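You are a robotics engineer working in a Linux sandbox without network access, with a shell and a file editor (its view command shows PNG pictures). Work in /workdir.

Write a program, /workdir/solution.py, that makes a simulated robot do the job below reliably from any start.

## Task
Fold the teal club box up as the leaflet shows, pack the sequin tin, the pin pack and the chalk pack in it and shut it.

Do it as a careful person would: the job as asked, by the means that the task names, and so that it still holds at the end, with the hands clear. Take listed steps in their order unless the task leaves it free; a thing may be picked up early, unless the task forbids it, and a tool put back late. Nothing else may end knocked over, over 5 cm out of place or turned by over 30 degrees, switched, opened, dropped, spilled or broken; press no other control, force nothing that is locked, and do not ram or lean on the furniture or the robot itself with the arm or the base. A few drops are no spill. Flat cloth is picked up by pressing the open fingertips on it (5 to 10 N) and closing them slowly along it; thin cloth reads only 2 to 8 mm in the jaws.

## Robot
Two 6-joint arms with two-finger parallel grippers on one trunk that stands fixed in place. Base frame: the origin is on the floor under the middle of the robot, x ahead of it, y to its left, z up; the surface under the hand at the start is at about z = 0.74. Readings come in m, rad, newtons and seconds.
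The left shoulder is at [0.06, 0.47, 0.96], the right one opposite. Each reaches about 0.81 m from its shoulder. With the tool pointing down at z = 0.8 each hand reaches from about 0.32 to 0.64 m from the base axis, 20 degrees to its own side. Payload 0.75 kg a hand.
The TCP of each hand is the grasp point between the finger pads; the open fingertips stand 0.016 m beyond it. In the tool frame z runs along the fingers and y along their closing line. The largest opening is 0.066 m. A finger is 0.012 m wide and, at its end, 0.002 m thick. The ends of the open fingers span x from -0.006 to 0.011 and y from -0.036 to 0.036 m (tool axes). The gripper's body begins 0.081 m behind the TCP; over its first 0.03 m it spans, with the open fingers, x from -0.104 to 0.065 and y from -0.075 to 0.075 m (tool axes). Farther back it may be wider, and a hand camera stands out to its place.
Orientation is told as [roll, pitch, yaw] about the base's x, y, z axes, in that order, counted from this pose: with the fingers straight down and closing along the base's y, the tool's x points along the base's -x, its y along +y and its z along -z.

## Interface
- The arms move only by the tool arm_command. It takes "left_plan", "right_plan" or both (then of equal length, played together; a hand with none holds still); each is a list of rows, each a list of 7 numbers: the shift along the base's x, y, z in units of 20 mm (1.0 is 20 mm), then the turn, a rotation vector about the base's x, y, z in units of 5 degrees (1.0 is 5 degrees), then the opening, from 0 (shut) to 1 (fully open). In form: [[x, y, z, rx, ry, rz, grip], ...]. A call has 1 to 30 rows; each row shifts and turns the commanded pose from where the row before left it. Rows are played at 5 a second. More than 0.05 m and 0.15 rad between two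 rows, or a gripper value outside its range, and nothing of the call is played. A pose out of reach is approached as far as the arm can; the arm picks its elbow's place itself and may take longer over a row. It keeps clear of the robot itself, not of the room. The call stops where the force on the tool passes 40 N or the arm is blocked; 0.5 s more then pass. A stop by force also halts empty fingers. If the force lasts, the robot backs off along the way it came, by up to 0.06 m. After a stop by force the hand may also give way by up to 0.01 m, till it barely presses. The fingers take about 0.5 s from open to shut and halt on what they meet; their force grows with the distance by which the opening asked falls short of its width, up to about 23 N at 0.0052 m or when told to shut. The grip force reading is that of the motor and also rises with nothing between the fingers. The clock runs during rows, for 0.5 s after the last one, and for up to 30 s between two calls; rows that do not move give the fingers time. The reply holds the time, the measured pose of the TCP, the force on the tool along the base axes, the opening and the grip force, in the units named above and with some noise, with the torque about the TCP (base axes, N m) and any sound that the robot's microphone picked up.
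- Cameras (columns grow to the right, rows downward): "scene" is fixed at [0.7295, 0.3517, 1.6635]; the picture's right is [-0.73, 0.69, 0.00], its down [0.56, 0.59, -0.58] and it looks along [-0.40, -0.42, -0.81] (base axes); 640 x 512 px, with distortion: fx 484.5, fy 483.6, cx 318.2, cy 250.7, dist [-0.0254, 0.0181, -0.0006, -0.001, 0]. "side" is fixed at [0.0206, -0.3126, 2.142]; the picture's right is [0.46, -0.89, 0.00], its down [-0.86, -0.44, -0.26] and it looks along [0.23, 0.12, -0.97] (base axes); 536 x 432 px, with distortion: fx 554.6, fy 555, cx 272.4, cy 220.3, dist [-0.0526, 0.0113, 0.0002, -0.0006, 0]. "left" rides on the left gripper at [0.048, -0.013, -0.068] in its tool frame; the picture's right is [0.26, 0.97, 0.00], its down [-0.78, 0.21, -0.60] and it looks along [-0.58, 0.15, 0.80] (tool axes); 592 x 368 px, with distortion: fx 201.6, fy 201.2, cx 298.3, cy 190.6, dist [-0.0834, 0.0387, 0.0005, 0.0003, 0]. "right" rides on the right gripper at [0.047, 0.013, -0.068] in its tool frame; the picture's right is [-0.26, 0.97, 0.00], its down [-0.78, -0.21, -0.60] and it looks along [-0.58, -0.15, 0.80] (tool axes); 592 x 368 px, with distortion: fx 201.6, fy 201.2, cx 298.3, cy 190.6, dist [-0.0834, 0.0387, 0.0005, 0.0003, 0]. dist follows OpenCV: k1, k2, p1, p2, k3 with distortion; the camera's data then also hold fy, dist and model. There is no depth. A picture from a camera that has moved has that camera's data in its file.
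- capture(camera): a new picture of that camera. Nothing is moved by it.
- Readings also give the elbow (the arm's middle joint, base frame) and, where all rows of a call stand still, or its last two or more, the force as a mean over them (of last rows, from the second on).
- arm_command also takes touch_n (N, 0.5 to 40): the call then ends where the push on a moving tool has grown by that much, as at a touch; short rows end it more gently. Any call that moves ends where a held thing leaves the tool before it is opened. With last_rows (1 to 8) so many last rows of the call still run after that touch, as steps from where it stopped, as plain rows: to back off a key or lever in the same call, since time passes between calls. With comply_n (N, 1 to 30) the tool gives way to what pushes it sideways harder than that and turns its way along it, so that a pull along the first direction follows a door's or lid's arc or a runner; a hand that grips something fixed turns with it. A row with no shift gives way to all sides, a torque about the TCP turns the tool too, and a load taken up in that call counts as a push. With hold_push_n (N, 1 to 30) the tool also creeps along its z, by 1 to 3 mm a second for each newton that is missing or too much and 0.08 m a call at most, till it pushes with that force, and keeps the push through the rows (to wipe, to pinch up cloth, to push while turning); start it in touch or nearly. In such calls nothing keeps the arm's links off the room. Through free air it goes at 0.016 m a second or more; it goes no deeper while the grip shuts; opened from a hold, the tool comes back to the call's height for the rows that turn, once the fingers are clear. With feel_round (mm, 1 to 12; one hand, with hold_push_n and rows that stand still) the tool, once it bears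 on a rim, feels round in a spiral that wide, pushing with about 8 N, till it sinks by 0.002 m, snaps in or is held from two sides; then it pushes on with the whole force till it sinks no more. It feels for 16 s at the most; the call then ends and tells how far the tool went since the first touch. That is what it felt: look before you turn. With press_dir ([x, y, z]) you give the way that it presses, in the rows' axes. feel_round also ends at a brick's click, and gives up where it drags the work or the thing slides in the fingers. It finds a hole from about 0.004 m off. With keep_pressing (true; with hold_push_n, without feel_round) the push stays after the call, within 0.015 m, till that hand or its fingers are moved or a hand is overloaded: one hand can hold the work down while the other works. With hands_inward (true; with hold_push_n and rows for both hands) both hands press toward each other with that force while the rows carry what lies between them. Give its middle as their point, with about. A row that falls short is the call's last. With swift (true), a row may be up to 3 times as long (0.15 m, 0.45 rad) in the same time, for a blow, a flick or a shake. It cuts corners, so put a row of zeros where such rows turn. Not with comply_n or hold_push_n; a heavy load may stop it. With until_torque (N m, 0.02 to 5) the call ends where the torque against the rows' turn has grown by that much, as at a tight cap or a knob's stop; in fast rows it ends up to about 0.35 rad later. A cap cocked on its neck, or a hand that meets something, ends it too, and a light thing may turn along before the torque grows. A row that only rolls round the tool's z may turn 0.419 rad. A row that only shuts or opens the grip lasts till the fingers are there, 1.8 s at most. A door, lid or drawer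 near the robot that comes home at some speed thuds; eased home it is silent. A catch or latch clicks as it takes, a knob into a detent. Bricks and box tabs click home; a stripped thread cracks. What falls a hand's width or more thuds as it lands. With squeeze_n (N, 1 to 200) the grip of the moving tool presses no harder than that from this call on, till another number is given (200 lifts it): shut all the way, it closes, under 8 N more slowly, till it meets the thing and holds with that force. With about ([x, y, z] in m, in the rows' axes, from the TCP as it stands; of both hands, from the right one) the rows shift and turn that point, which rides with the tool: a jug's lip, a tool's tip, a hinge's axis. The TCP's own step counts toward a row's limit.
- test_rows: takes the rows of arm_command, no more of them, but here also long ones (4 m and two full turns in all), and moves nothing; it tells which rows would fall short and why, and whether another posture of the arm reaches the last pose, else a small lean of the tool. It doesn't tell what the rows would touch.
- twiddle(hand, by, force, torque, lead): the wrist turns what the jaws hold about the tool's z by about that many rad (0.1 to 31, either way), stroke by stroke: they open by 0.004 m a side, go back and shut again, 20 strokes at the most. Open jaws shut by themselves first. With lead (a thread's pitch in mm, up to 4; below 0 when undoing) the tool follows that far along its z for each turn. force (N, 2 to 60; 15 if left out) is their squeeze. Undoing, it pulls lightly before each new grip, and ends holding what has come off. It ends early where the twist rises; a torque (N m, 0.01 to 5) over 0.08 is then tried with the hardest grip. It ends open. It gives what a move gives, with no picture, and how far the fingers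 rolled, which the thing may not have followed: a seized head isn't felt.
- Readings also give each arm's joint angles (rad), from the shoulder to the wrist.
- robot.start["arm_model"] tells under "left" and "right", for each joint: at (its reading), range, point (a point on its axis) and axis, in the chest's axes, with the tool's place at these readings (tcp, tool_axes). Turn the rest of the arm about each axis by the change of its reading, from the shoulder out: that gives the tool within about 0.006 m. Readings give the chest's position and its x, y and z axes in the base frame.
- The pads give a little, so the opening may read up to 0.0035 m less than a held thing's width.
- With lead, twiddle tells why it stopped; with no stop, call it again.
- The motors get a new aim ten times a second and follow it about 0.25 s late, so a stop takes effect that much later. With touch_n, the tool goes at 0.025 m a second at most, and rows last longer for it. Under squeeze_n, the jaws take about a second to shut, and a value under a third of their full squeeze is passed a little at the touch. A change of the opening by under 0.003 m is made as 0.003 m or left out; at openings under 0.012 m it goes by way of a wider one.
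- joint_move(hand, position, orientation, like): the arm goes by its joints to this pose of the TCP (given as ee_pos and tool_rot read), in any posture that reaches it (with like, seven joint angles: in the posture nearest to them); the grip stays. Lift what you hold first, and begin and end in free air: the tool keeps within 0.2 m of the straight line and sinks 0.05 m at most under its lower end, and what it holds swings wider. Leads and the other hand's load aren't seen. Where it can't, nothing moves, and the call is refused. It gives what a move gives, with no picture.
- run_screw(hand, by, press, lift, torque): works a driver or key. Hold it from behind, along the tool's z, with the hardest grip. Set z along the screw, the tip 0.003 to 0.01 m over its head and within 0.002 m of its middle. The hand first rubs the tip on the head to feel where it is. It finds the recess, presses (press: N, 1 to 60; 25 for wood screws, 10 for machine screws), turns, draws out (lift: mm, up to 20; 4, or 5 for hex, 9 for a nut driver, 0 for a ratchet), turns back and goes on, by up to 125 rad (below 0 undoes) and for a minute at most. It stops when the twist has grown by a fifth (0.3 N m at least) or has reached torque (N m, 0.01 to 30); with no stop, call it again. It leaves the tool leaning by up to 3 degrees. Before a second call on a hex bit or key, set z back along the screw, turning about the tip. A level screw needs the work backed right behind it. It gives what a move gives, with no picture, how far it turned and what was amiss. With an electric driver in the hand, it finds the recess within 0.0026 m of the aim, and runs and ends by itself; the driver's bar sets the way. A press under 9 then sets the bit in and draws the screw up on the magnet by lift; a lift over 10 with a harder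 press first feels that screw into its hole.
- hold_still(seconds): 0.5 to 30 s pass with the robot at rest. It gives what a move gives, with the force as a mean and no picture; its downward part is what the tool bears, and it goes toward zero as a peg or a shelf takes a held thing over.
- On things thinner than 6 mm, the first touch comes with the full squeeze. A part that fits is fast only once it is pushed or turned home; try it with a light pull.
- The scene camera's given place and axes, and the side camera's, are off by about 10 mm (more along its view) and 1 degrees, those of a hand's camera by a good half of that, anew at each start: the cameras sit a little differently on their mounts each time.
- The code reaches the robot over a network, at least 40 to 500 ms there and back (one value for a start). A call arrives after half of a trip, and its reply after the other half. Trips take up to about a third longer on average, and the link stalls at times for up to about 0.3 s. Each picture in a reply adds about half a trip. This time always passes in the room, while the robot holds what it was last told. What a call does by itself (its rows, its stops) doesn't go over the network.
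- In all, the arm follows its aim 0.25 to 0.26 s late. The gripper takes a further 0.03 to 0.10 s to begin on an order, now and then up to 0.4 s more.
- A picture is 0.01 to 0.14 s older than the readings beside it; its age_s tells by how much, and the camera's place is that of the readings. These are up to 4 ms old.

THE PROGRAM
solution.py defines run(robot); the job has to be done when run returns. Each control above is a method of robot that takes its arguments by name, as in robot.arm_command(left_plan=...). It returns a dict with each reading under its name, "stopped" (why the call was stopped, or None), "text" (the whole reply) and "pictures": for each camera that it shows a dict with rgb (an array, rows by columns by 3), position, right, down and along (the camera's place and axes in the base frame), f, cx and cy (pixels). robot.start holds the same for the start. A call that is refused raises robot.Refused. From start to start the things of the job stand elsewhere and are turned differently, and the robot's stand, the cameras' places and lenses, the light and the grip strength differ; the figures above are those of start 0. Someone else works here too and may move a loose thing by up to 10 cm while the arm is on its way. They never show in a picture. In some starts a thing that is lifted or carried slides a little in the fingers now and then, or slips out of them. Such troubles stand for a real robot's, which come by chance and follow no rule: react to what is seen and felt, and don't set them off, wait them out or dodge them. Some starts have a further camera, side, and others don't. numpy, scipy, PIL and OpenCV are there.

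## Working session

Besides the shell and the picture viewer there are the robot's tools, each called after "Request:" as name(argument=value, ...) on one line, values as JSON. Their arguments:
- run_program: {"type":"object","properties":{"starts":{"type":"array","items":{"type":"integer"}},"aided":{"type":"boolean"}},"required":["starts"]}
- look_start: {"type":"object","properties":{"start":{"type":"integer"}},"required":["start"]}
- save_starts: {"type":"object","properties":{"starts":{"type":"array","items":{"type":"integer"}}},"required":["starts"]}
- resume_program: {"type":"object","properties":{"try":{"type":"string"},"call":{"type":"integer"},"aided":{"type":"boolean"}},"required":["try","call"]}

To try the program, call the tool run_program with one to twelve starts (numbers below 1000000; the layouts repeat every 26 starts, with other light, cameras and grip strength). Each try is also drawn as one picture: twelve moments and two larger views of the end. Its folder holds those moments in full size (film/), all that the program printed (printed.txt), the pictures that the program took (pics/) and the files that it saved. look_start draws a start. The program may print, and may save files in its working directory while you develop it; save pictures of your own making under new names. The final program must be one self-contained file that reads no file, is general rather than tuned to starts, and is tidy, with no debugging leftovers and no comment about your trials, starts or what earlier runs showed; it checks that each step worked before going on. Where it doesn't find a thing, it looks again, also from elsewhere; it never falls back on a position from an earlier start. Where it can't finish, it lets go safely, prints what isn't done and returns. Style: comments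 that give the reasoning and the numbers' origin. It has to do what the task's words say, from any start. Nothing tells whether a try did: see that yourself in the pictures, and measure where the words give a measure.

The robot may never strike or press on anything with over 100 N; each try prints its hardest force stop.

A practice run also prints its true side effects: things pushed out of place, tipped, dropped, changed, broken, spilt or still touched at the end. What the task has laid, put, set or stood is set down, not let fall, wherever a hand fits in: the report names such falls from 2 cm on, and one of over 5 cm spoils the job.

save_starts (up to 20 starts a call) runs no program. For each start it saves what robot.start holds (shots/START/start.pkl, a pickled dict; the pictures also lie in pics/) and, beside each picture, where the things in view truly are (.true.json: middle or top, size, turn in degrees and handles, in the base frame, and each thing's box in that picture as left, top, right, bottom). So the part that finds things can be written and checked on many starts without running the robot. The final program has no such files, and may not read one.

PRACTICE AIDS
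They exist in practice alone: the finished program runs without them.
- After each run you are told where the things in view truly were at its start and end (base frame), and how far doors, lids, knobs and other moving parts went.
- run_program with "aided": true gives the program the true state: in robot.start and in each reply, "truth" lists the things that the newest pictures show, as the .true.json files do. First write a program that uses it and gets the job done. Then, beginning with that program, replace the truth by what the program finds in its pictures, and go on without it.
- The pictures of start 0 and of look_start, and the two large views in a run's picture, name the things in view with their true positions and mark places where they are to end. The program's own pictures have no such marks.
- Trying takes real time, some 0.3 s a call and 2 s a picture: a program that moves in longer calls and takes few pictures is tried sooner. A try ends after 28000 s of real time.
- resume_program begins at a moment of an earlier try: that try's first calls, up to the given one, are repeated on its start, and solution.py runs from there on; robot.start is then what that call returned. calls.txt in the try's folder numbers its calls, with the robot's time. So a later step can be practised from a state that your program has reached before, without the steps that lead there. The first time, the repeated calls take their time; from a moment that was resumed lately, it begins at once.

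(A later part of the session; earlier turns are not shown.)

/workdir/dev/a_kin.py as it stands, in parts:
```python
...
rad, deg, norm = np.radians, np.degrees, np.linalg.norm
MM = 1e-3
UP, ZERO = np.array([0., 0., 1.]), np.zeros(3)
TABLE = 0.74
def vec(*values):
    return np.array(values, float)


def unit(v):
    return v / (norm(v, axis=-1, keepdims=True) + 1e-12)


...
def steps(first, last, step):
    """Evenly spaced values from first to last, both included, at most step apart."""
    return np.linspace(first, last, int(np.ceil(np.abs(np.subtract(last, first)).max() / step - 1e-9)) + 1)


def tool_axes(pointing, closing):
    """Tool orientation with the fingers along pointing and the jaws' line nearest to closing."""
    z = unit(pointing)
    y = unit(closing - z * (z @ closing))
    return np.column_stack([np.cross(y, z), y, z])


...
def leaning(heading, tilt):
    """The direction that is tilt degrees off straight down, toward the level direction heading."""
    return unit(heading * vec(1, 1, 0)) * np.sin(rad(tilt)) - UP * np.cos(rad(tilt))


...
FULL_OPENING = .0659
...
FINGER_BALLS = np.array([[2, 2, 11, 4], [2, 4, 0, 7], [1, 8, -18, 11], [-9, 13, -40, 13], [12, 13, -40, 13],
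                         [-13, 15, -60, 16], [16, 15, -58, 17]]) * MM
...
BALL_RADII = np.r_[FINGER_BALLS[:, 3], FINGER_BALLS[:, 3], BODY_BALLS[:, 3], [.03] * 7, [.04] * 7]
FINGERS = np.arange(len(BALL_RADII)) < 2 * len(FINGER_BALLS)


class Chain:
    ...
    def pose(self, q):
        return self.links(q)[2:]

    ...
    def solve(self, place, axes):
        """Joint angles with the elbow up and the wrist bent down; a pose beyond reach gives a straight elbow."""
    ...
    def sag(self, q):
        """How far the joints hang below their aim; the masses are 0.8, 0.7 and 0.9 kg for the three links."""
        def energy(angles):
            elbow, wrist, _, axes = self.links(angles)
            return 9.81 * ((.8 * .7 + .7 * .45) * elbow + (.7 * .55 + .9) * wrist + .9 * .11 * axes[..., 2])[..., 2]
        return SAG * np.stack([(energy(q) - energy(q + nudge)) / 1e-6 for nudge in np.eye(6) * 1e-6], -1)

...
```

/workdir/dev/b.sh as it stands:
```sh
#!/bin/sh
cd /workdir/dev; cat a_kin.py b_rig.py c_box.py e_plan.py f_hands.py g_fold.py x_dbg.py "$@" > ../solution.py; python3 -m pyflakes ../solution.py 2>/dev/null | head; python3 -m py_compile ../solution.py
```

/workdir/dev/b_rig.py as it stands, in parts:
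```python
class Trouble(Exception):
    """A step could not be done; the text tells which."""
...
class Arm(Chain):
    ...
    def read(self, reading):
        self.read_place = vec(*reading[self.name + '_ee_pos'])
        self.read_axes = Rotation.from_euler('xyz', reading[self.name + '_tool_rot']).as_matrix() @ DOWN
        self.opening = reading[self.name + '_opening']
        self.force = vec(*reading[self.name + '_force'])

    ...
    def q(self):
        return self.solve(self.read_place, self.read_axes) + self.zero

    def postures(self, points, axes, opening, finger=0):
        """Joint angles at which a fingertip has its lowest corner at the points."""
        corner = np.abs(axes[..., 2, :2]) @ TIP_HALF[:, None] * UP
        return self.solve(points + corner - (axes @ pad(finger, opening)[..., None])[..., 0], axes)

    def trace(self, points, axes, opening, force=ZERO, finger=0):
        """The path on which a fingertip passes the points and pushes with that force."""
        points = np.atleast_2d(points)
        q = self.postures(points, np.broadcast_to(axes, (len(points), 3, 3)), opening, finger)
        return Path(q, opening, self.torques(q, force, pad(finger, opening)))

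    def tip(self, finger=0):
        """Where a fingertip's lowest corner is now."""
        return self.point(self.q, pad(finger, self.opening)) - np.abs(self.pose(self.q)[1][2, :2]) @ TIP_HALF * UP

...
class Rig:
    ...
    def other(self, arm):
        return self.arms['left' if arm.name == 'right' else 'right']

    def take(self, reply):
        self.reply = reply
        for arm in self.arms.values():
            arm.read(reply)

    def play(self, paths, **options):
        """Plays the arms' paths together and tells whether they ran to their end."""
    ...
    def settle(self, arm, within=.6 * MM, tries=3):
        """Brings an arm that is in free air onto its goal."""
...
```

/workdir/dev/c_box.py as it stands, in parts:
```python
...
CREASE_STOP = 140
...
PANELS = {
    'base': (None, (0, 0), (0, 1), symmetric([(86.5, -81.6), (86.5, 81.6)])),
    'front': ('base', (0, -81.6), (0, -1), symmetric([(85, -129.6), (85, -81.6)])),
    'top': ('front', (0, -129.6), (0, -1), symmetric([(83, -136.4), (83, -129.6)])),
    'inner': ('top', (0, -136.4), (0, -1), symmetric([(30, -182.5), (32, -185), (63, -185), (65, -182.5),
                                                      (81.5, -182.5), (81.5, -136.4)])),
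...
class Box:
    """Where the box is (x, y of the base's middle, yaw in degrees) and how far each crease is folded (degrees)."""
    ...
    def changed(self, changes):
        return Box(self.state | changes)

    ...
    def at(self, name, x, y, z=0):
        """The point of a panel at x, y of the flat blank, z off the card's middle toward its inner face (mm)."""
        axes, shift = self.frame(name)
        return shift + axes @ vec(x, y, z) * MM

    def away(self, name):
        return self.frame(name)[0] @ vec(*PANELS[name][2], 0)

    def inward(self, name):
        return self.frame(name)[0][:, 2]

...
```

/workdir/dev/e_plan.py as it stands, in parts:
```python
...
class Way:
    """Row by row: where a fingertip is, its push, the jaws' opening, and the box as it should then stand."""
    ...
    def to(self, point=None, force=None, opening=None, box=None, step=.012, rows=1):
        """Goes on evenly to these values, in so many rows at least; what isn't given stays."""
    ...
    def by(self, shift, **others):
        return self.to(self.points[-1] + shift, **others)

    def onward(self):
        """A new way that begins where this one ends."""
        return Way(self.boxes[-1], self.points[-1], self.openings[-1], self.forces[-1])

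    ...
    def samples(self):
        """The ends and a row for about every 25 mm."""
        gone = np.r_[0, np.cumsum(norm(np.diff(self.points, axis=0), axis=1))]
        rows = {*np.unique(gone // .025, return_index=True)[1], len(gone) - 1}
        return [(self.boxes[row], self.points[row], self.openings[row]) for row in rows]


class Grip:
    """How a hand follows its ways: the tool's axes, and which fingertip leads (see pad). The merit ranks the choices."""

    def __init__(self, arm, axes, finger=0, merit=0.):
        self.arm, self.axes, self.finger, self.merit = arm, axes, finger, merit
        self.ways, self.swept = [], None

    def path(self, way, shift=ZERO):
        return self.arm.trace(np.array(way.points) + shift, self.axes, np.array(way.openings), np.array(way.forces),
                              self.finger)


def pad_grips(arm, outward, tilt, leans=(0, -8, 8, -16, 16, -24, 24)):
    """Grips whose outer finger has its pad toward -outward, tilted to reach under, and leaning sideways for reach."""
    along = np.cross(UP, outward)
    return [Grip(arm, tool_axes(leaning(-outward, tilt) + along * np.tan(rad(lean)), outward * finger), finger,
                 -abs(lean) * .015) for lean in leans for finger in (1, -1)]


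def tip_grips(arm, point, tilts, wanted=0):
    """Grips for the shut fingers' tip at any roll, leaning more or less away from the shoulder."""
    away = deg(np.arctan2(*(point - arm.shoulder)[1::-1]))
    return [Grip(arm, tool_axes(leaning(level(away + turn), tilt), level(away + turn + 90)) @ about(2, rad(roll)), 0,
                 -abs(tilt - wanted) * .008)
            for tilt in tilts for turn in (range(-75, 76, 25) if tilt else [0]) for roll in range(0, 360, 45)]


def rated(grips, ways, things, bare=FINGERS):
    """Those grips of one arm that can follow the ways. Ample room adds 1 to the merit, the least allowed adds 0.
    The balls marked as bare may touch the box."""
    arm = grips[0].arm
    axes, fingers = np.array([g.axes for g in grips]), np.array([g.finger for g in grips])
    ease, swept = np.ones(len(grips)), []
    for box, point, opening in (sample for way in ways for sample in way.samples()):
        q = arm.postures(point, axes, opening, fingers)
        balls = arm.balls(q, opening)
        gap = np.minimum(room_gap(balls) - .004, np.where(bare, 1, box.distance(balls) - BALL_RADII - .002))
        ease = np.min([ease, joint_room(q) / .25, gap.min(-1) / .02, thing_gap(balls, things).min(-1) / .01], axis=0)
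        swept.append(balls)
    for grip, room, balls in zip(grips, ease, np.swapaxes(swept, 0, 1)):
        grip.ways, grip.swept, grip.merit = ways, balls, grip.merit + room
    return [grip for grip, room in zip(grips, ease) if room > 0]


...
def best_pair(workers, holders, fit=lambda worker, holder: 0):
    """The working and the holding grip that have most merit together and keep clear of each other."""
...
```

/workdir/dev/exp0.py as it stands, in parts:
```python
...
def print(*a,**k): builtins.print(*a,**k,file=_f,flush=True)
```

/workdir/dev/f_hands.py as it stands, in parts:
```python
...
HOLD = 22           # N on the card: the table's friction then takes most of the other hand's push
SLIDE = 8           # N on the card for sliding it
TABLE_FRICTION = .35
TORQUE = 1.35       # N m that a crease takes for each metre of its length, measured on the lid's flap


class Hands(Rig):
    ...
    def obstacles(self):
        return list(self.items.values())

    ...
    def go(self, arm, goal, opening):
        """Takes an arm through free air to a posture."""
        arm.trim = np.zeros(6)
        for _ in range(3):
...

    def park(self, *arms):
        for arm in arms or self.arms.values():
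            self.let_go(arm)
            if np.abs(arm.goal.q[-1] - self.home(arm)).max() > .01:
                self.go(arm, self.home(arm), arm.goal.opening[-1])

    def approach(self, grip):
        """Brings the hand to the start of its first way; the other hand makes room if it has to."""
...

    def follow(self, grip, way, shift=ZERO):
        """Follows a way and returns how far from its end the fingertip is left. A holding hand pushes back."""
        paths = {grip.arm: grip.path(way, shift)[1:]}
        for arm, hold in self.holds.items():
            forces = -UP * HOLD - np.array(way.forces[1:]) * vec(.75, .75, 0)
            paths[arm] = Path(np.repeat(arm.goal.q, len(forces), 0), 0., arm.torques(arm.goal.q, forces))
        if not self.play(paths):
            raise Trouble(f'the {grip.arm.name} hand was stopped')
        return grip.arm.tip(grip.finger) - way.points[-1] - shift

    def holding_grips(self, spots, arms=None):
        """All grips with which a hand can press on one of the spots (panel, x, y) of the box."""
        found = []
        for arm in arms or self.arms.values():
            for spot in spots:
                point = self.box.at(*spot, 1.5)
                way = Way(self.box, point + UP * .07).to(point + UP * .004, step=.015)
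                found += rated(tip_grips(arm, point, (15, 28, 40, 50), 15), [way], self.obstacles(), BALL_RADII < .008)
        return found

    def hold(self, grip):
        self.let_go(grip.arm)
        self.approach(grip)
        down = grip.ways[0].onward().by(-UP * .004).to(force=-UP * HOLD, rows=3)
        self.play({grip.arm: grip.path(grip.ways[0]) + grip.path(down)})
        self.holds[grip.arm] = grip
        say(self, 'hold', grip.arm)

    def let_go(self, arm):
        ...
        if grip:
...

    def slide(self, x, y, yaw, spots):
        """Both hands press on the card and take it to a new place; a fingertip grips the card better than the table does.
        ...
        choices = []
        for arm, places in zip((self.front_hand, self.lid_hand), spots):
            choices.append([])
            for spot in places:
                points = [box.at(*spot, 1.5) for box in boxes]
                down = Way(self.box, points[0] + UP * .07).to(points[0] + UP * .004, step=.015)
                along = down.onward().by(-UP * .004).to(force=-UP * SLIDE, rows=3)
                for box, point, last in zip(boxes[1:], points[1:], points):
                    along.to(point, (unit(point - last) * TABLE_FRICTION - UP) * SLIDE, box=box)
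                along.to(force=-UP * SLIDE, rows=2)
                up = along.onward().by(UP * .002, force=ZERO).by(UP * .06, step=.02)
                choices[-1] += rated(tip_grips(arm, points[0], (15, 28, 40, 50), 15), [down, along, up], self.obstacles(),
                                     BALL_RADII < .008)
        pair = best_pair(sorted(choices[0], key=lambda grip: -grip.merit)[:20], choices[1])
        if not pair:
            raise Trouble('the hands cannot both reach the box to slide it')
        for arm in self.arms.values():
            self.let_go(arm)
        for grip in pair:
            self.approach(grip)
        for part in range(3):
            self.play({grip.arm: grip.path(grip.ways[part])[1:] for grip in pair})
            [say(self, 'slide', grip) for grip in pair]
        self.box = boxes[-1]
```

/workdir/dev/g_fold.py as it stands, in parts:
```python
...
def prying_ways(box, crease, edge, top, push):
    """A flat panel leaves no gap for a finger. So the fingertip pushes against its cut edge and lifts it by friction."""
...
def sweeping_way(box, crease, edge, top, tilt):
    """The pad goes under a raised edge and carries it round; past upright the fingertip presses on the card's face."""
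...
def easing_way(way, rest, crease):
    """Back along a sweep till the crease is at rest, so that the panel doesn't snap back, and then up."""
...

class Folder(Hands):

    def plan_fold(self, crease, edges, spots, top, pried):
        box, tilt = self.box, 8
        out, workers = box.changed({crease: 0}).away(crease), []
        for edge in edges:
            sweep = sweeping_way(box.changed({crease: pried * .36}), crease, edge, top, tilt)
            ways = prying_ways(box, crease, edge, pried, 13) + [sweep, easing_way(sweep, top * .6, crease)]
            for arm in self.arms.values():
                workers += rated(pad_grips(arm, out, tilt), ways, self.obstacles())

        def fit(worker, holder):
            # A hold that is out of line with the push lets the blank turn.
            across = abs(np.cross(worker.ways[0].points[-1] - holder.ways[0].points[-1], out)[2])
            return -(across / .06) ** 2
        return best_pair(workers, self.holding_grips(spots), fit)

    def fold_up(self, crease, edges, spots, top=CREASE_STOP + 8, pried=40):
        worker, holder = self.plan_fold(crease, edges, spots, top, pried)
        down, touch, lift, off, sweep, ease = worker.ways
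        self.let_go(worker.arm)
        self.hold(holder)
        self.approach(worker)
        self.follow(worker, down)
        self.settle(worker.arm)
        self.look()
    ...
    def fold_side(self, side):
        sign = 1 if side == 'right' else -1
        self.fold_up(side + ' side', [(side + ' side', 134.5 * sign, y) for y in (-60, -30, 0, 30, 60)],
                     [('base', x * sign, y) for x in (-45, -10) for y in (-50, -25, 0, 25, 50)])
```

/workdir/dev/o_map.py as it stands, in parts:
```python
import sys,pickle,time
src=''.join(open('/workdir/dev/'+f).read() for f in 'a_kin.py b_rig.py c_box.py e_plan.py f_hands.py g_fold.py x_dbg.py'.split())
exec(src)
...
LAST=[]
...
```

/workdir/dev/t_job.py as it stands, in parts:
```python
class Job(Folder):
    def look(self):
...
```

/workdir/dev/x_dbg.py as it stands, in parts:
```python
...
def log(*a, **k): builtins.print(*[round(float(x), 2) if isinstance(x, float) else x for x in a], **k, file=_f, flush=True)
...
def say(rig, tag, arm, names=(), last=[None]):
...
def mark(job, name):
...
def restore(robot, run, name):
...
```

```bash
cd /workdir; cat runs/023_start23/out.txt; sed -n '26,29p;36,38p' runs/022_start23/calls.txt
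```

```text
2
pair 2 173 0.7 right 1.0 0.08 32.4
STOP None ['left hand out of reach, approached as far as the arm can: row 1 (row 1: joint 2 at its end (1 is at the shoulder); short by 0.021 m and 0.035 rad)']
hold 143s l tip 41.5 4.4 2.2 | miss 4.0 5.3 -0.9 | F 3 -3 17 |  | box 426.4 -91.4 -8.2 0.0
--- lean 0 0 8 13 1.0 28.81
touch 152s r tip -132.5 -24.4 -0.5 | miss 2.2 -4.4 -0.8 | F -16 -4 4 | 0.3
lift 154s r tip -133.2 -24.3 4.7 | miss -0.2 0.2 -2.0 | F -15 1 -2 | 6.6
--- lean 4 0 8 13 0.94 22.01
touch 165s r tip -132.7 -23.7 -0.7 | miss 2.9 -4.3 -1.1 | F -15 -3 1 | 1.2 | box 428.6 -92.0 -8.0 0.0
lift 167s r tip -132.6 -24.4 5.9 | miss 9.1 -3.2 -0.8 | F -12 2 -3 | 9.1 | box 437.4 -94.0 -7.3 0.0
--- lean -4 0 8 13 0.94 27.13
touch 178s r tip -133.1 -22.1 -0.5 | miss 3.3 -2.8 -0.6 | F -15 -3 4 | -0.0 | box 439.8 -94.2 -6.9 0.0
lift 180s r tip -133.1 -22.6 3.8 | miss -0.1 -0.2 -2.9 | F -15 -1 -1 | 5.2
--- lean 0 5 8 13 1.0 17.1
touch 191s r tip -133.3 -24.7 -0.6 | miss 2.5 -4.9 -1.3 | F -15 -3 3 | 0.6 | box 442.0 -94.0 -6.5 0.0
lift 193s r tip -109.2 -35.9 7.1 | miss 35.6 -16.4 0.5 | F 1 -1 -1 | 0.9 | box 453.0 -96.4 -5.0 0.0
--- lean 0 -5 8 13 1.0 21.26
touch 204s r tip -133.1 -22.4 -0.4 | miss 2.9 -2.9 -1.1 | F -15 -3 -0 | 0.6
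lift 206s r tip -133.2 -22.4 5.0 | miss 6.4 -0.7 -1.6 | F -12 0 -3 | 5.2 | box 461.0 -96.6 -4.2 0.0
--- lean 6 4 8 13 0.91 1.41
--- lean 6 -4 8 13 0.91 9.19
--- lean 6 0 20 13 0.91 14.32
touch 215s r tip -132.9 -23.3 -0.4 | miss 2.7 -3.2 -1.0 | F -14 -1 1 | 0.3
lift 216s r tip -124.8 -25.6 6.4 | miss 8.0 -2.3 -0.2 | F -10 2 -7 | 0.9
--- lean 6 0 0 13 0.91 3.24
--- lean 6 0 8 8 0.91 4.89
26 60.5 s arm_command
27 60.8 s capture
28 63.5 s arm_command
29 67.7 s arm_command
36 91.6 s arm_command
37 91.9 s capture
38 96.2 s arm_command
```

```bash
cd /workdir/dev; python3 - <<'EOF'
s=open('g_fold.py').read()
s=s[:s.index("class Folder(Hands):")]+'''def ear_way(box, ear, lever=.03, top=132):
    """The shut fingers go round an ear's upright crease. They are 23 mm thick where they meet its top edge."""
    _, (x, y), _, _ = PANELS[ear]
    way = None
    for angle in steps(box.state[ear] - 14, top, 11):
        bent = box.changed({ear: angle})
        point = bent.at(ear, np.sign(x) * 134, y + np.sign(y) * lever / MM, -12) * vec(1, 1, 0) + UP * (TABLE + .026)
        way = way or Way(box, point + UP * .07).to(point, step=.015)
        way.to(point, bent.inward(ear) * 2 * (angle > box.state[ear]), box=bent.changed({ear: max(angle, box.state[ear])}))
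    return way


class Folder(Hands):

    def pair_for(self, plan, pose):
        """The best two grips for a step; if they are poor where the box lies, it is first slid to the step's pose."""
        pair = plan()
        if not pair or pair[0].merit < .5 or pair[1].merit < .3:
            self.slide(*pose, [[('base', x, y) for x in (-30, 30) for y in (-30, 20)],
                               [('lid', x, y) for x in (-35, 35) for y in (170, 230)]])
            self.look()
            pair = plan()
        if not pair:
            raise Trouble('the hands have no room')
        return pair

    def plan_fold(self, crease, edges, spots, top, pried):
        box, tilt = self.box, 8
        out, workers = box.changed({crease: 0}).away(crease), []
        for edge in edges:
            sweep = sweeping_way(box.changed({crease: pried * .36}), crease, edge, top, tilt)
            ways = prying_ways(box, crease, edge, pried, 13) + [sweep, easing_way(sweep, top * .6, crease)]
            for arm in self.arms.values():
                workers += rated(pad_grips(arm, out, tilt, (0,)), ways, self.obstacles())

        def fit(worker, holder):
            # A hold that is out of line with the push lets the blank turn.
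            across = abs(np.cross(worker.ways[0].points[-1] - holder.ways[0].points[-1], out)[2])
            return -(across / .06) ** 2
        return workers and best_pair(workers, self.holding_grips(spots, {self.other(g.arm) for g in workers}), fit)

    def fold_up(self, crease, edges, spots, pose, top=CREASE_STOP + 8, pried=40):
        worker, holder = self.pair_for(lambda: self.plan_fold(crease, edges, spots, top, pried), pose)
        down, touch, lift, off, sweep, ease = worker.ways
        out = self.box.changed({crease: 0}).away(crease)
        self.let_go(worker.arm)
        self.hold(holder)
        for attempt in range(3):
            self.approach(worker)
            self.follow(worker, down)
            self.settle(worker.arm)
            miss = self.follow(worker, touch)
            say(self, 'touch', worker, [crease])
            if norm(miss) < .015:
                miss = self.follow(worker, lift, out * (miss @ out))
                say(self, 'lift', worker, [crease])
            if norm(miss) < .015:
                break
            self.follow(worker, Way(self.box, worker.arm.tip(worker.finger), FULL_OPENING).by(UP * .06))
        else:
            raise Trouble('slipped')
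        shift = (holder.arm.tip() - holder.place) * vec(1, 1, 0)
        self.follow(worker, off, shift)
        say(self, 'off', worker, [crease])
        self.follow(worker, sweep, shift)
        self.take(self.robot.hold_still(seconds=3))
        say(self, 'dwell', worker, [crease])
        self.follow(worker, ease, shift)
        self.look()

    def fold_side(self, side):
        sign = 1 if side == 'right' else -1
        self.fold_up(side + ' side', [(side + ' side', 134.5 * sign, y) for y in (-55, -28, 0, 28, 55)],
                     [('base', x * sign, y) for x in (-45, -10) for y in (-50, -25, 0, 25, 50)], (.415, -.075, -12))

    def fold_ear(self, ear):
        def plan():
            way = ear_way(self.box, ear)
            ways = [way, way.onward().by(-self.box.changed({ear: 132}).inward(ear) * .012 + UP * .012, force=ZERO).by(UP * .05)]
            workers = [grip for arm in self.arms.values()
                       for grip in rated(tip_grips(arm, way.points[-1], (0, 10)), ways, self.obstacles())]
            spots = [('base', x, y) for x in (-30, 30) for y in (-30, 30)] + [('lid', 0, 160), ('inner', 0, -160)]
            holders = list(self.holds.values()) + self.holding_grips(spots)
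            return best_pair(workers, holders, lambda worker, holder: .6 * (holder in self.holds.values()))
        worker, holder = self.pair_for(plan, (.415, -.075, -12))
        self.let_go(worker.arm)
        self.hold(holder)
        self.approach(worker)
        self.follow(worker, worker.ways[0])
        self.take(self.robot.hold_still(seconds=2))
        say(self, 'ear', worker, [ear, PANELS[ear][0]])
        self.follow(worker, worker.ways[1])
        self.look()
'''
open('g_fold.py','w').write(s)
s=open('f_hands.py').read()
s=s.replace("""    def hold(self, grip):
        self.let_go(grip.arm)
""","""    def hold(self, grip):
        if self.holds.get(grip.arm) is grip:
            return
        self.let_go(grip.arm)
""").replace("        self.holds[grip.arm] = grip\n","        self.holds[grip.arm], grip.place = grip, grip.arm.tip()\n")
open('f_hands.py','w').write(s)
EOF
cat > t5.py <<'EOF'
def main(robot):
    job = restore(robot,'022_start23','slid')
    job.fold_side('left'); mark(job,'side2')
    for e in ('right front ear','left front ear','right back ear','left back ear'): job.fold_ear(e)
    mark(job,'ears')
EOF
./b.sh t_job.py t5.py
```

```text
(no output)
```

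Request:
resume_program(try="022_start23", call=37, aided=true)

```text
start 23: the program ran to its end; ended at 239 s after 46 calls; force stops 0; side effects: none; picture: runs/024_start23/film.png
truly, at the start (base frame, m): teal club box middle [0.392, -0.147, 0.741], turned -6.0 degrees; sequin tin middle [0.557, -0.383, 0.75], turned -59.0 degrees; teal club box inside top [0.392, -0.145, 0.743], turned -6.0 degrees; pin pack middle [0.311, -0.419, 0.75], turned -86.0 degrees; chalk pack middle [0.303, 0.243, 0.749], turned -34.0 degrees; teal club box left lid wing middle [0.313, 0.071, 0.741], turned to 0.0 degrees (shut 90.0, open 0.0); teal club box left back ear middle [0.293, -0.031, 0.741], turned to 0.0 degrees (shut 90.0, open 0.0); teal club box lid middle [0.413, 0.058, 0.741], turned to 0.0 degrees (shut 90.0, open 0.0); teal club box back wall middle [0.403, -0.042, 0.741], turned to -0.0 degrees (shut 90.0, open 0.0); teal club box inner wall middle [0.376, -0.306, 0.741], turned to 0.0 degrees (shut 90.0, open 0.0); teal club box left side middle [0.282, -0.136, 0.741], turned to 0.0 degrees (shut 90.0, open 0.0); teal club box lid flap middle [0.423, 0.154, 0.741], turned to 0.0 degrees (shut 90.0, open 0.0); teal club box wall top middle [0.378, -0.28, 0.741], turned to -0.0 degrees (shut 90.0, open 0.0); teal club box front wall middle [0.381, -0.252, 0.741], turned to -0.0 degrees (shut 90.0, open 0.0); teal club box right front ear middle [0.491, -0.265, 0.741], turned to -0.0 degrees (shut 90.0, open 0.0); teal club box right lid wing middle [0.513, 0.051, 0.741], turned to 0.0 degrees (shut 90.0, open 0.0)
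truly, at the end (base frame, m): teal club box middle [0.408, -0.067, 0.742], turned -19.0 degrees; sequin tin middle [0.557, -0.383, 0.75], turned -59.0 degrees; teal club box inside top [0.408, -0.066, 0.743], turned -19.0 degrees; pin pack middle [0.311, -0.419, 0.75], turned -86.0 degrees; chalk pack middle [0.303, 0.243, 0.749], turned -34.0 degrees; teal club box left lid wing middle [0.382, 0.164, 0.742], turned to 0.4 degrees (shut 90.0, open 0.0); teal club box lid middle [0.476, 0.127, 0.741], turned to 0.0 degrees (shut 90.0, open 0.0); teal club box left side middle [0.322, -0.037, 0.765], turned to 80.2 degrees (shut 90.0, open 0.0); teal club box front wall middle [0.372, -0.167, 0.742], turned to 0.0 degrees (shut 90.0, open 0.0); teal club box left front ear middle [0.287, -0.139, 0.765], turned to 0.9 degrees (shut 90.0, open 0.0); teal club box wall top middle [0.363, -0.193, 0.742], turned to 0.8 degrees (shut 90.0, open 0.0); teal club box lid flap middle [0.508, 0.218, 0.742], turned to 0.1 degrees (shut 90.0, open 0.0); teal club box right side middle [0.493, -0.097, 0.765], turned to 80.1 degrees (shut 90.0, open 0.0); teal club box left back ear middle [0.357, 0.062, 0.765], turned to -0.2 degrees (shut 90.0, open 0.0); teal club box right front ear middle [0.458, -0.199, 0.765], turned to -1.0 degrees (shut 90.0, open 0.0); teal club box inner wall middle [0.354, -0.218, 0.742], turned to 1.2 degrees (shut 90.0, open 0.0)
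truly, parts that move: teal club box left lid wing turns from 90 (shut) to 0 (open) degrees: 0 at the start, 0 to 0.4 on the way, 0.4 at the end; teal club box left back ear turns from 90 (shut) to 0 (open) degrees: 0 at the start, -13.7 to 0 on the way, -0.2 at the end; teal club box lid turns from 90 (shut) to 0 (open) degrees: 0 at the start, -1.9 to 0.1 on the way, 0 at the end; teal club box back wall turns from 90 (shut) to 0 (open) degrees: -0 at the start, -4.9 to -0 on the way, -0 at the end; teal club box inner wall turns from 90 (shut) to 0 (open) degrees: 0 at the start, 0 to 1.3 on the way, 1.2 at the end; teal club box left side turns from 90 (shut) to 0 (open) degrees: 0 at the start, 0 to 141.1 on the way, 80.2 at the end; teal club box lid flap turns from 90 (shut) to 0 (open) degrees: 0 at the start, 0 to 0.1 on the way, 0.1 at the end; teal club box wall top turns from 90 (shut) to 0 (open) degrees: -0 at the start, -0 to 1.1 on the way, 0.8 at the end
```

```bash
cd /workdir; cat runs/024_start23/out.txt
```

```text
pair 12 2247 0.14 right 1.0 -0.16 43.85
pair 20 738 2.0 right 1.0 1.0 49.34
slide 110s r tip -32.8 -31.9 5.0 | miss -2.8 -1.8 -2.0 | F 0 -0 1 |  | box 419.0 -89.6 -9.8 0.0
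slide 110s l tip -33.3 170.1 9.1 | miss 1.1 0.2 2.1 | F 1 0 1 | 
slide 113s r tip -33.5 -31.2 2.6 | miss 3.1 -4.8 -0.4 | F 1 -2 8 |  | box 420.0 -78.4 -9.8 0.0
slide 113s l tip -34.7 172.4 3.7 | miss -0.8 -1.3 0.7 | F 0 -2 6 | 
slide 115s r tip -36.1 -28.6 62.4 | miss 0.6 -2.3 -2.6 | F -0 -0 -2 | 
slide 115s l tip -35.5 172.6 62.7 | miss -1.6 -1.1 -2.3 | F 0 0 0 | 
box 420 -78 -9.8 | right side 80
pair 14 2376 0.28 right 1.0 -0.02 43.51
hold 126s l tip 45.7 50.0 2.8 | miss 0.7 0.0 -0.2 | F 1 -1 21 | 
touch 138s r tip -132.9 -3.3 -0.4 | miss 1.6 -3.3 -0.4 | F -14 -4 3 | 0.0
lift 142s r tip -125.3 -3.2 26.0 | miss -2.0 -3.7 -5.1 | F -15 -2 4 | 33.7
off 144s r tip -147.6 -0.2 30.6 | miss 1.2 0.3 -0.6 | F 1 3 -1 | 12.3
dwell 157s r tip -59.1 -2.6 23.3 | miss 6.6 -2.4 2.5 | F -5 -5 10 | 141.1
box 422 -79 -9.6 | right side 80 left side 80
=== mark side2 call 59 160s
pair 60 1109 2.0 right 1.0 1.0 89.8
hold 174s l tip -26.6 107.9 3.5 | miss 0.5 -0.3 0.6 | F 3 0 22 |  | box 405.6 -24.6 -36.6 0.0
ear 185s r tip 133.1 -62.3 26.9 | miss -0.3 2.8 1.0 | F -0 -3 0 | -1.0 80.1
box 406 -25 -36.6 | right side 80 left side 80
pair 108 1302 2.53 right 1.0 1.0 38.55
ear 205s r tip -79.1 -67.2 25.8 | miss -14.1 -0.1 -0.1 | F -1 -4 1 | 0.9 119.4
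box 406 -25 -36.0 | right side 80 left side 80
pair 0 1305 -inf
pair 20 580 2.0 right 1.0 1.0 47.26
slide 233s r tip -29.8 -33.7 5.5 | miss 0.2 -3.7 -1.5 | F 0 -3 1 | 
slide 233s l tip -34.1 230.0 7.9 | miss 0.9 -0.0 0.7 | F -0 -0 1 | 
slide 237s r tip -20.5 -39.4 2.2 | miss -4.2 -0.8 -0.8 | F -1 -0 8 |  | box 407.6 -67.2 -19.4 0.0
slide 237s l tip -52.5 224.2 3.2 | miss 2.3 5.5 0.1 | F 1 2 6 | 
slide 238s r tip -19.5 -39.2 62.4 | miss -3.0 -0.8 -2.6 | F 0 -0 -2 | 
slide 238s l tip -54.2 221.0 63.0 | miss -0.1 2.2 -2.1 | F -1 0 -1 | 
box 408 -67 -19.2 | right side 80 left side 80
pair 0 1243 -inf
TROUBLE the hands have no room
```

```bash
cd /workdir/dev; python3 - <<'EOF'
s=open('e_plan.py').read()
s=s.replace('''    """How a hand follows its ways: the tool's axes, and which fingertip leads (see pad). The merit ranks the choices."""

    def __init__(self, arm, axes, finger=0, merit=0.):
        self.arm, self.axes, self.finger, self.merit = arm, axes, finger, merit
''','''    """How a hand follows its ways: the tool's axes, which finger leads (see pad), and how far its tip stands out past
    the ways. The merit ranks the choices."""

    def __init__(self, arm, axes, finger=0, merit=0., beyond=0.):
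        self.arm, self.axes, self.finger, self.merit, self.offset = arm, axes, finger, merit, axes[:, 2] * beyond
''')
s=s.replace('''        return self.arm.trace(np.array(way.points) + shift, self.axes, np.array(way.openings), np.array(way.forces),
                              self.finger)
''','''        return self.arm.trace(np.array(way.points) + self.offset + shift, self.axes, np.array(way.openings),
                              np.array(way.forces), self.finger)

    def tip(self):
        """Where the point that follows the ways is now."""
        return self.arm.tip(self.finger) - self.offset
''')
a=s.index("def pad_grips"); b=s.index("def tip_grips")
s=s[:a]+'''def pad_grips(arm, outward, tilt):
    """Grips whose outer finger has its pad toward -outward and is tilted to reach under. They don't lean sideways:
    on one corner the tip slips off the card's edge."""
    return [Grip(arm, tool_axes(leaning(-outward, tilt), outward * finger), finger) for finger in (1, -1)]


'''+s[b:]
s=s.replace("def tip_grips(arm, point, tilts, wanted=0):","def tip_grips(arm, point, tilts, beyond=0.):").replace("-abs(tilt - wanted) * .008)","(tilts[0] - tilt) * .008, beyond)")
s=s.replace("    axes, fingers = np.array([g.axes for g in grips]), np.array([g.finger for g in grips])\n","    axes, fingers, offsets = map(np.array, zip(*((g.axes, g.finger, g.offset) for g in grips)))\n")
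s=s.replace("q = arm.postures(point, axes","q = arm.postures(point + offsets, axes")
s=s.replace('''        return [(self.boxes[row], self.points[row], self.openings[row]) for row in rows]''','''        return [(self.boxes[row], self.points[row], self.openings[row]) for row in sorted(rows)]''')
s=s.replace("def rated(grips, ways, things, bare=FINGERS):","def rated(grips, ways, things, bare=FINGERS, meanwhile=()):")
s=s.replace('''    The balls marked as bare may touch the box."""''','''    The balls marked as bare may touch the box. At the ways' end the hand also keeps clear of the boxes in meanwhile."""''')
s=s.replace('''    for box, point, opening in (sample for way in ways for sample in way.samples()):
''','''    samples = [sample for way in ways for sample in way.samples()]
    for box, point, opening in samples + [(box, *samples[-1][1:]) for box in meanwhile]:
''')
open('e_plan.py','w').write(s)
s=open('f_hands.py').read()
s=s.replace("return grip.arm.tip(grip.finger) - way.points[-1] - shift","return grip.tip() - way.points[-1] - shift")
s=s.replace("def holding_grips(self, spots, arms=None):","def holding_grips(self, spots, arms, meanwhile):").replace("for arm in arms or self.arms.values():\n            for spot in spots","for arm in arms:\n            for spot in spots")
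s=s.replace("found += rated(tip_grips(arm, point, (15, 28, 40, 50), 15), [way], self.obstacles(), BALL_RADII < .008)","found += rated(tip_grips(arm, point, TILTS), [way], self.obstacles(), TIPS, meanwhile)")
s=s.replace("""rated(tip_grips(arm, points[0], (15, 28, 40, 50), 15), [down, along, up], self.obstacles(),
                                     BALL_RADII < .008)""","rated(tip_grips(arm, points[0], TILTS), [down, along, up], self.obstacles(), TIPS)")
s=s.replace("TABLE_FRICTION = .35\n","TABLE_FRICTION = .35\nTILTS = 15, 28, 40, 50\n")
s=s.replace("along.to(force=-UP * SLIDE, rows=2)","along.to(rows=2)")
s=s.replace("(unit(point - last) * TABLE_FRICTION - UP) * SLIDE","(unit(point - last) * TABLE_FRICTION - UP) * SLIDE")
open('f_hands.py','w').write(s)
s=open('a_kin.py').read()
s=s.replace("FINGERS = np.arange(len(BALL_RADII)) < 2 * len(FINGER_BALLS)\n","FINGERS, TIPS = np.arange(len(BALL_RADII)) < 2 * len(FINGER_BALLS), BALL_RADII < .012\n")
open('a_kin.py','w').write(s)
s=open('g_fold.py').read()
s=s.replace("pad_grips(arm, out, tilt, (0,))","pad_grips(arm, out, tilt)")
s=s.replace("self.holding_grips(spots, {self.other(g.arm) for g in workers}), fit)","self.holding_grips(spots, {self.other(g.arm) for g in workers}, sweep.boxes[::-8]), fit)")
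s=s.replace("""* vec(1, 1, 0) + UP * (TABLE + .026)""","""* vec(1, 1, 0) + UP * (TABLE + .05)""").replace("way or Way(box, point + UP * .07)","way or Way(box, point + UP * .055)")
s=s.replace("tip_grips(arm, way.points[-1], (0, 10))","tip_grips(arm, way.points[-1], (0, 12, 24), .024)")
s=s.replace("list(self.holds.values()) + self.holding_grips(spots)","list(self.holds.values()) + self.holding_grips(spots, self.arms.values(), way.boxes[::-5])")
s=s.replace("worker.arm.tip(worker.finger)","worker.tip()")
open('g_fold.py','w').write(s)
EOF
cat > o_map3.py <<'EOF'
exec(open('/workdir/dev/o_map.py').read().split("if __name__")[0])
import sys
side=sys.argv[1]; sign=1 if side=='right' else -1
for yaw in(-12,0,12):
    for x in(.40,.42):
        row=[]
        for y in(-.13,-.10,-.07,-.04):
            job.box=Box(dict(x=x,y=y,yaw=yaw)|({'right side':82} if side=='left' else {}))
            p=job.plan_fold(side+' side',[(side + ' side', 134.5 * sign, y) for y in (-55,-28,0,28,55)],[('base', x * sign, y) for x in (-45, -10) for y in (-50, -25, 0, 25, 50)],148,40)
            row.append('%s %5.2f'%(p[0].arm.name[0],LAST[3]) if p else '   --  ')
        print(side,yaw,x,' | '.join(row),flush=True)
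EOF
cd /tmp; export OMP_NUM_THREADS=1; (python3 /workdir/dev/o_map3.py right > a.txt &  python3 /workdir/dev/o_map3.py left > b.txt; wait); cat a.txt b.txt
```

```text
right -12 0.4 r  1.38 | r  1.39 | r  1.48 | r  1.10
right -12 0.42 r  1.26 | r  1.28 | r  1.05 | r  0.65
right 0 0.4 r  1.15 | r  1.16 | r  0.87 |    --  
right 0 0.42 r  0.68 | r  0.66 |    --   |    --  
right 12 0.4 r  0.61 | r  0.40 |    --   |    --  
right 12 0.42 r -0.14 |    --   |    --   |    --  
left -12 0.4 r -0.43 | r  0.07 | l  0.51 | l  0.66
left -12 0.42 r -0.35 | l -0.20 | l  0.36 | l  0.62
left 0 0.4 r -0.05 | l  0.09 | l  0.02 | l -0.03
left 0 0.42 r  0.28 | r  0.33 | l  0.47 | l  0.50
left 12 0.4 r  0.61 | r  0.69 | r  0.72 | r  0.67
left 12 0.42 r  0.61 | r  0.65 | r  0.67 | r  0.74
```

```bash
cd /workdir/dev; python3 - <<'EOF'
s=open('g_fold.py').read()
a=s.index("    def pair_for"); b=s.index("    def plan_fold")
s=s[:a]+'''    def bring(self, x, y, yaw):
        """Slides the box to where both hands reach the next steps well."""
        for _ in range(3):
            if norm(self.box.middle[:2] - (x, y)) < .012 and abs((self.box.state['yaw'] - yaw + 180) % 360 - 180) < 3.5:
                return
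            self.slide(x, y, yaw, [[('base', x, y) for x in (-30, 30) for y in (-30, 20)],
                                   [('lid', x, y) for x in (-35, 35) for y in (170, 230)]])
            self.look()

'''+s[b:]
s=s.replace("def fold_up(self, crease, edges, spots, pose, top","def fold_up(self, crease, edges, spots, top").replace("self.pair_for(lambda: self.plan_fold(crease, edges, spots, top, pried), pose)","self.plan_fold(crease, edges, spots, top, pried)")
s=s.replace("for y in (-50, -25, 0, 25, 50)], (.415, -.075, -12))","for y in (-50, -25, 0, 25, 50)])")
s=s.replace("self.pair_for(plan, (.415, -.075, -12))","plan()")
open('g_fold.py','w').write(s)
s=open('f_hands.py').read()
s=s.replace("SLIDE = 8 ","SLIDE = 10").replace("(unit(point - last) * TABLE_FRICTION - UP) * SLIDE","(unit(point - last) * TABLE_FRICTION - UP) * SLIDE")
s=s.replace("            [say(self, 'slide', grip) for grip in pair]\n","            [say(self, 'slide', grip) for grip in pair if part == 1]\n")
open('f_hands.py','w').write(s)
EOF
cat > t5.py <<'EOF'
def main(robot):
    job = restore(robot,'022_start23','slid')
    job.bring(.408,-.06,-12)
    job.fold_side('left'); mark(job,'side2')
    for e in ('right front ear','left front ear','right back ear','left back ear'): job.fold_ear(e)
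    mark(job,'ears')
EOF
./b.sh t_job.py t5.py
```

```text
(no output)
```

Request:
resume_program(try="022_start23", call=37, aided=true)

```text
start 23: the program ran to its end; ended at 174 s after 34 calls; force stops 0; side effects: club box is still touched; picture: runs/025_start23/film.png
truly, at the start (base frame, m): teal club box middle [0.392, -0.147, 0.741], turned -6.0 degrees; sequin tin middle [0.557, -0.383, 0.75], turned -59.0 degrees; teal club box inside top [0.392, -0.145, 0.743], turned -6.0 degrees; pin pack middle [0.311, -0.419, 0.75], turned -86.0 degrees; chalk pack middle [0.303, 0.243, 0.749], turned -34.0 degrees; teal club box left lid wing middle [0.313, 0.071, 0.741], turned to 0.0 degrees (shut 90.0, open 0.0); teal club box left back ear middle [0.293, -0.031, 0.741], turned to 0.0 degrees (shut 90.0, open 0.0); teal club box lid middle [0.413, 0.058, 0.741], turned to 0.0 degrees (shut 90.0, open 0.0); teal club box back wall middle [0.403, -0.042, 0.741], turned to -0.0 degrees (shut 90.0, open 0.0); teal club box inner wall middle [0.376, -0.306, 0.741], turned to 0.0 degrees (shut 90.0, open 0.0); teal club box left side middle [0.282, -0.136, 0.741], turned to 0.0 degrees (shut 90.0, open 0.0); teal club box lid flap middle [0.423, 0.154, 0.741], turned to 0.0 degrees (shut 90.0, open 0.0); teal club box wall top middle [0.378, -0.28, 0.741], turned to -0.0 degrees (shut 90.0, open 0.0); teal club box front wall middle [0.381, -0.252, 0.741], turned to -0.0 degrees (shut 90.0, open 0.0); teal club box right front ear middle [0.491, -0.265, 0.741], turned to -0.0 degrees (shut 90.0, open 0.0); teal club box right lid wing middle [0.513, 0.051, 0.741], turned to 0.0 degrees (shut 90.0, open 0.0)
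truly, at the end (base frame, m): teal club box middle [0.421, -0.063, 0.741], turned -13.0 degrees; sequin tin middle [0.557, -0.383, 0.75], turned -59.0 degrees; teal club box inside top [0.421, -0.061, 0.743], turned -13.0 degrees; pin pack middle [0.311, -0.419, 0.75], turned -86.0 degrees; chalk pack middle [0.303, 0.243, 0.749], turned -34.0 degrees; teal club box right side middle [0.509, -0.084, 0.765], turned to 80.3 degrees (shut 90.0, open 0.0); teal club box front wall middle [0.397, -0.166, 0.742], turned to 0.1 degrees (shut 90.0, open 0.0); teal club box left back ear middle [0.338, 0.065, 0.744], turned to 0.0 degrees (shut 90.0, open 0.0); teal club box left side middle [0.313, -0.038, 0.744], turned to 6.5 degrees (shut 90.0, open 0.0); teal club box back wall middle [0.445, 0.04, 0.741], turned to 0.0 degrees (shut 90.0, open 0.0); teal club box wall top middle [0.39, -0.193, 0.742], turned to 0.0 degrees (shut 90.0, open 0.0); teal club box right front ear middle [0.485, -0.189, 0.765], turned to -0.9 degrees (shut 90.0, open 0.0); teal club box right back ear middle [0.534, 0.018, 0.765], turned to -0.9 degrees (shut 90.0, open 0.0); teal club box inner wall middle [0.384, -0.219, 0.742], turned to -0.0 degrees (shut 90.0, open 0.0); teal club box left front ear middle [0.289, -0.142, 0.744], turned to 0.0 degrees (shut 90.0, open 0.0); teal club box left lid wing middle [0.371, 0.164, 0.742], turned to 0.0 degrees (shut 90.0, open 0.0)
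truly, parts that move: teal club box left lid wing turns from 90 (shut) to 0 (open) degrees: 0 at the start, 0 to 0 on the way, 0 at the end; teal club box left back ear turns from 90 (shut) to 0 (open) degrees: 0 at the start, 0 to 0 on the way, 0 at the end; teal club box lid turns from 90 (shut) to 0 (open) degrees: 0 at the start, 0 to 0 on the way, -0 at the end; teal club box back wall turns from 90 (shut) to 0 (open) degrees: -0 at the start, -0 to -0 on the way, 0 at the end; teal club box inner wall turns from 90 (shut) to 0 (open) degrees: 0 at the start, 0 to 0 on the way, -0 at the end; teal club box left side turns from 90 (shut) to 0 (open) degrees: 0 at the start, 0 to 23.8 on the way, 6.5 at the end; teal club box lid flap turns from 90 (shut) to 0 (open) degrees: 0 at the start, 0 to 0 on the way, 0 at the end; teal club box wall top turns from 90 (shut) to 0 (open) degrees: -0 at the start, -0 to -0 on the way, 0 at the end
```

```bash
cd /workdir; cat runs/025_start23/out.txt
```

```text
pair 20 730 2.0 right 1.0 1.0 49.34
slide 111s r tip -34.0 -31.7 2.5 | miss 6.2 -4.9 -0.5 | F 2 -7 11 |  | box 416.4 -63.2 -9.4 0.0
slide 111s l tip -37.2 173.4 3.4 | miss -1.3 0.2 0.3 | F 2 -4 10 | 
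box 416 -63 -9.2 | right side 80
pair 14 1830 0.51 left 1.0 0.8 31.03
hold 122s r tip 11.0 -1.3 1.0 | miss 1.0 -1.3 -2.0 | F -2 -3 22 | 
touch 137s l tip -135.2 59.2 0.8 | miss -0.3 4.6 0.8 | F -18 6 6 | -0.0
lift 142s l tip -85.8 82.6 23.3 | miss 40.1 30.6 -7.8 | F 0 1 -0 | 0.5
touch 152s l tip -134.8 55.1 0.6 | miss 1.1 3.3 0.6 | F -18 5 5 | 0.4
lift 157s l tip -133.2 54.8 16.5 | miss -3.5 7.5 -14.6 | F -17 3 -0 | 19.7 | box 419.6 -63.2 -12.6 0.0
touch 167s l tip -135.3 50.6 0.5 | miss 7.0 5.6 0.6 | F -15 3 4 | 4.0
lift 172s l tip -131.9 51.0 16.8 | miss -7.0 4.9 -14.4 | F -17 3 1 | 23.8
TROUBLE slipped
```

```bash
cd /workdir/dev; cat > t7.py <<'EOF'
def main(robot):
    job = restore(robot,'018_start23','parked'); L, R = job.arms['left'], job.arms['right']; D=[]
    def rec(tag):
        for a in (L,R):
            D.append(dict(tag=tag,arm=a.name,t=job.reply['time_s'],aim=a.solve(*a.aim),q=a.solve(a.read_place,a.read_axes),goal=a.goal.q[-1]-a.zero,F=a.force,T=vec(*job.reply[a.name+'_torque']),h=a.heading.copy(),ff=a.goal.torque[-1],sag=a.sag(a.q)))
        pickle.dump(D,open('d.pkl','wb'))
    for pl,pr,tilt in((vec(.40,.30,TABLE),vec(.44,-.46,TABLE),0),(vec(.565,.17,TABLE),vec(.575,-.27,TABLE),15)):
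        G={}
        for a,p in((L,pl),(R,pr)):
            ax=tool_axes(leaning(p-a.shoulder,tilt),vec(0,1,0)); G[a]=(Grip(a,ax),p)
            job.go(a,a.trace(p+UP*.06,ax,0.).q[0],0.); rec('free')
        job.play({a:g.path(Way(None,p+UP*.06).to(p+UP*.01)) for a,(g,p) in G.items()}); rec('free')
        job.take(robot.hold_still(seconds=2)); rec('free')
        job.play({a:g.path(Way(None,p+UP*.01).to(p).to(force=-UP*25,rows=3)) for a,(g,p) in G.items()}); rec('press')
        last=-UP*25
        for F in([0,0,-25],[12,0,-25],[12,0,-25],[-12,0,-25],[0,12,-25],[0,-12,-25],[0,-12,-25],[0,0,-25],[0,0,-12],[0,0,-12],[0,0,-4],[0,0,-12],[0,0,-25]):
            F=vec(*F); job.play({a:g.path(Way(None,p,force=last).to(force=F,rows=3).to(rows=3)) for a,(g,p) in G.items()}); rec('F'); last=F
            log(F,'|',-L.force,(L.tip()-pl)*1e3,'|',-R.force,(R.tip()-pr)*1e3)
        job.play({a:g.path(Way(None,p).by(UP*.06)) for a,(g,p) in G.items()}); rec('free')
        job.take(robot.hold_still(seconds=2)); rec('free')
EOF
./b.sh t_job.py t7.py
```

```text
(no output)
```

Request:
resume_program(try="018_start23", call=3)

```text
start 23: the program ran to its end; ended at 96 s after 40 calls; force stops 0; side effects: none; picture: runs/026_start23/film.png
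truly, at the start (base frame, m): teal club box middle [0.392, -0.147, 0.741], turned -6.0 degrees; sequin tin middle [0.557, -0.383, 0.75], turned -59.0 degrees; teal club box inside top [0.392, -0.145, 0.743], turned -6.0 degrees; pin pack middle [0.311, -0.419, 0.75], turned -86.0 degrees; chalk pack middle [0.303, 0.243, 0.749], turned -34.0 degrees; teal club box left lid wing middle [0.313, 0.071, 0.741], turned to 0.0 degrees (shut 90.0, open 0.0); teal club box left back ear middle [0.293, -0.031, 0.741], turned to 0.0 degrees (shut 90.0, open 0.0); teal club box lid middle [0.413, 0.058, 0.741], turned to 0.0 degrees (shut 90.0, open 0.0); teal club box back wall middle [0.403, -0.042, 0.741], turned to -0.0 degrees (shut 90.0, open 0.0); teal club box inner wall middle [0.376, -0.306, 0.741], turned to 0.0 degrees (shut 90.0, open 0.0); teal club box left side middle [0.282, -0.136, 0.741], turned to 0.0 degrees (shut 90.0, open 0.0); teal club box lid flap middle [0.423, 0.154, 0.741], turned to 0.0 degrees (shut 90.0, open 0.0); teal club box wall top middle [0.378, -0.28, 0.741], turned to -0.0 degrees (shut 90.0, open 0.0); teal club box front wall middle [0.381, -0.252, 0.741], turned to -0.0 degrees (shut 90.0, open 0.0); teal club box right front ear middle [0.491, -0.265, 0.741], turned to -0.0 degrees (shut 90.0, open 0.0); teal club box right lid wing middle [0.513, 0.051, 0.741], turned to 0.0 degrees (shut 90.0, open 0.0)
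truly, at the end (base frame, m): teal club box middle [0.392, -0.147, 0.741], turned -6.0 degrees; sequin tin middle [0.557, -0.383, 0.75], turned -59.0 degrees; teal club box inside top [0.392, -0.145, 0.743], turned -6.0 degrees; pin pack middle [0.311, -0.419, 0.75], turned -86.0 degrees; chalk pack middle [0.303, 0.243, 0.749], turned -34.0 degrees; teal club box right front ear middle [0.491, -0.265, 0.741], turned to -0.0 degrees (shut 90.0, open 0.0); teal club box right lid wing middle [0.513, 0.051, 0.741], turned to 0.0 degrees (shut 90.0, open 0.0); teal club box right side middle [0.502, -0.158, 0.741], turned to 0.0 degrees (shut 90.0, open 0.0); teal club box lid flap middle [0.423, 0.154, 0.741], turned to 0.0 degrees (shut 90.0, open 0.0); teal club box lid middle [0.413, 0.058, 0.741], turned to 0.0 degrees (shut 90.0, open 0.0); teal club box front wall middle [0.381, -0.252, 0.741], turned to -0.0 degrees (shut 90.0, open 0.0); teal club box wall top middle [0.378, -0.28, 0.741], turned to -0.0 degrees (shut 90.0, open 0.0); teal club box inner wall middle [0.376, -0.306, 0.741], turned to 0.0 degrees (shut 90.0, open 0.0); club box leaflet middle [0.748, -0.107, 0.873], turned -90.0 degrees; teal club box right back ear middle [0.512, -0.054, 0.741], turned to 0.0 degrees (shut 90.0, open 0.0); teal club box back wall middle [0.403, -0.042, 0.741], turned to -0.0 degrees (shut 90.0, open 0.0)
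truly, parts that move: teal club box left lid wing turns from 90 (shut) to 0 (open) degrees: 0 at the start, 0 to 0 on the way, 0 at the end; teal club box left back ear turns from 90 (shut) to 0 (open) degrees: 0 at the start, 0 to 0 on the way, 0 at the end; teal club box lid turns from 90 (shut) to 0 (open) degrees: 0 at the start, 0 to 0 on the way, 0 at the end; teal club box back wall turns from 90 (shut) to 0 (open) degrees: -0 at the start, -0 to -0 on the way, -0 at the end; teal club box inner wall turns from 90 (shut) to 0 (open) degrees: 0 at the start, 0 to 0 on the way, 0 at the end; teal club box left side turns from 90 (shut) to 0 (open) degrees: 0 at the start, 0 to 0 on the way, 0 at the end; teal club box lid flap turns from 90 (shut) to 0 (open) degrees: 0 at the start, 0 to 0 on the way, 0 at the end; teal club box wall top turns from 90 (shut) to 0 (open) degrees: -0 at the start, -0 to -0 on the way, -0 at the end
```

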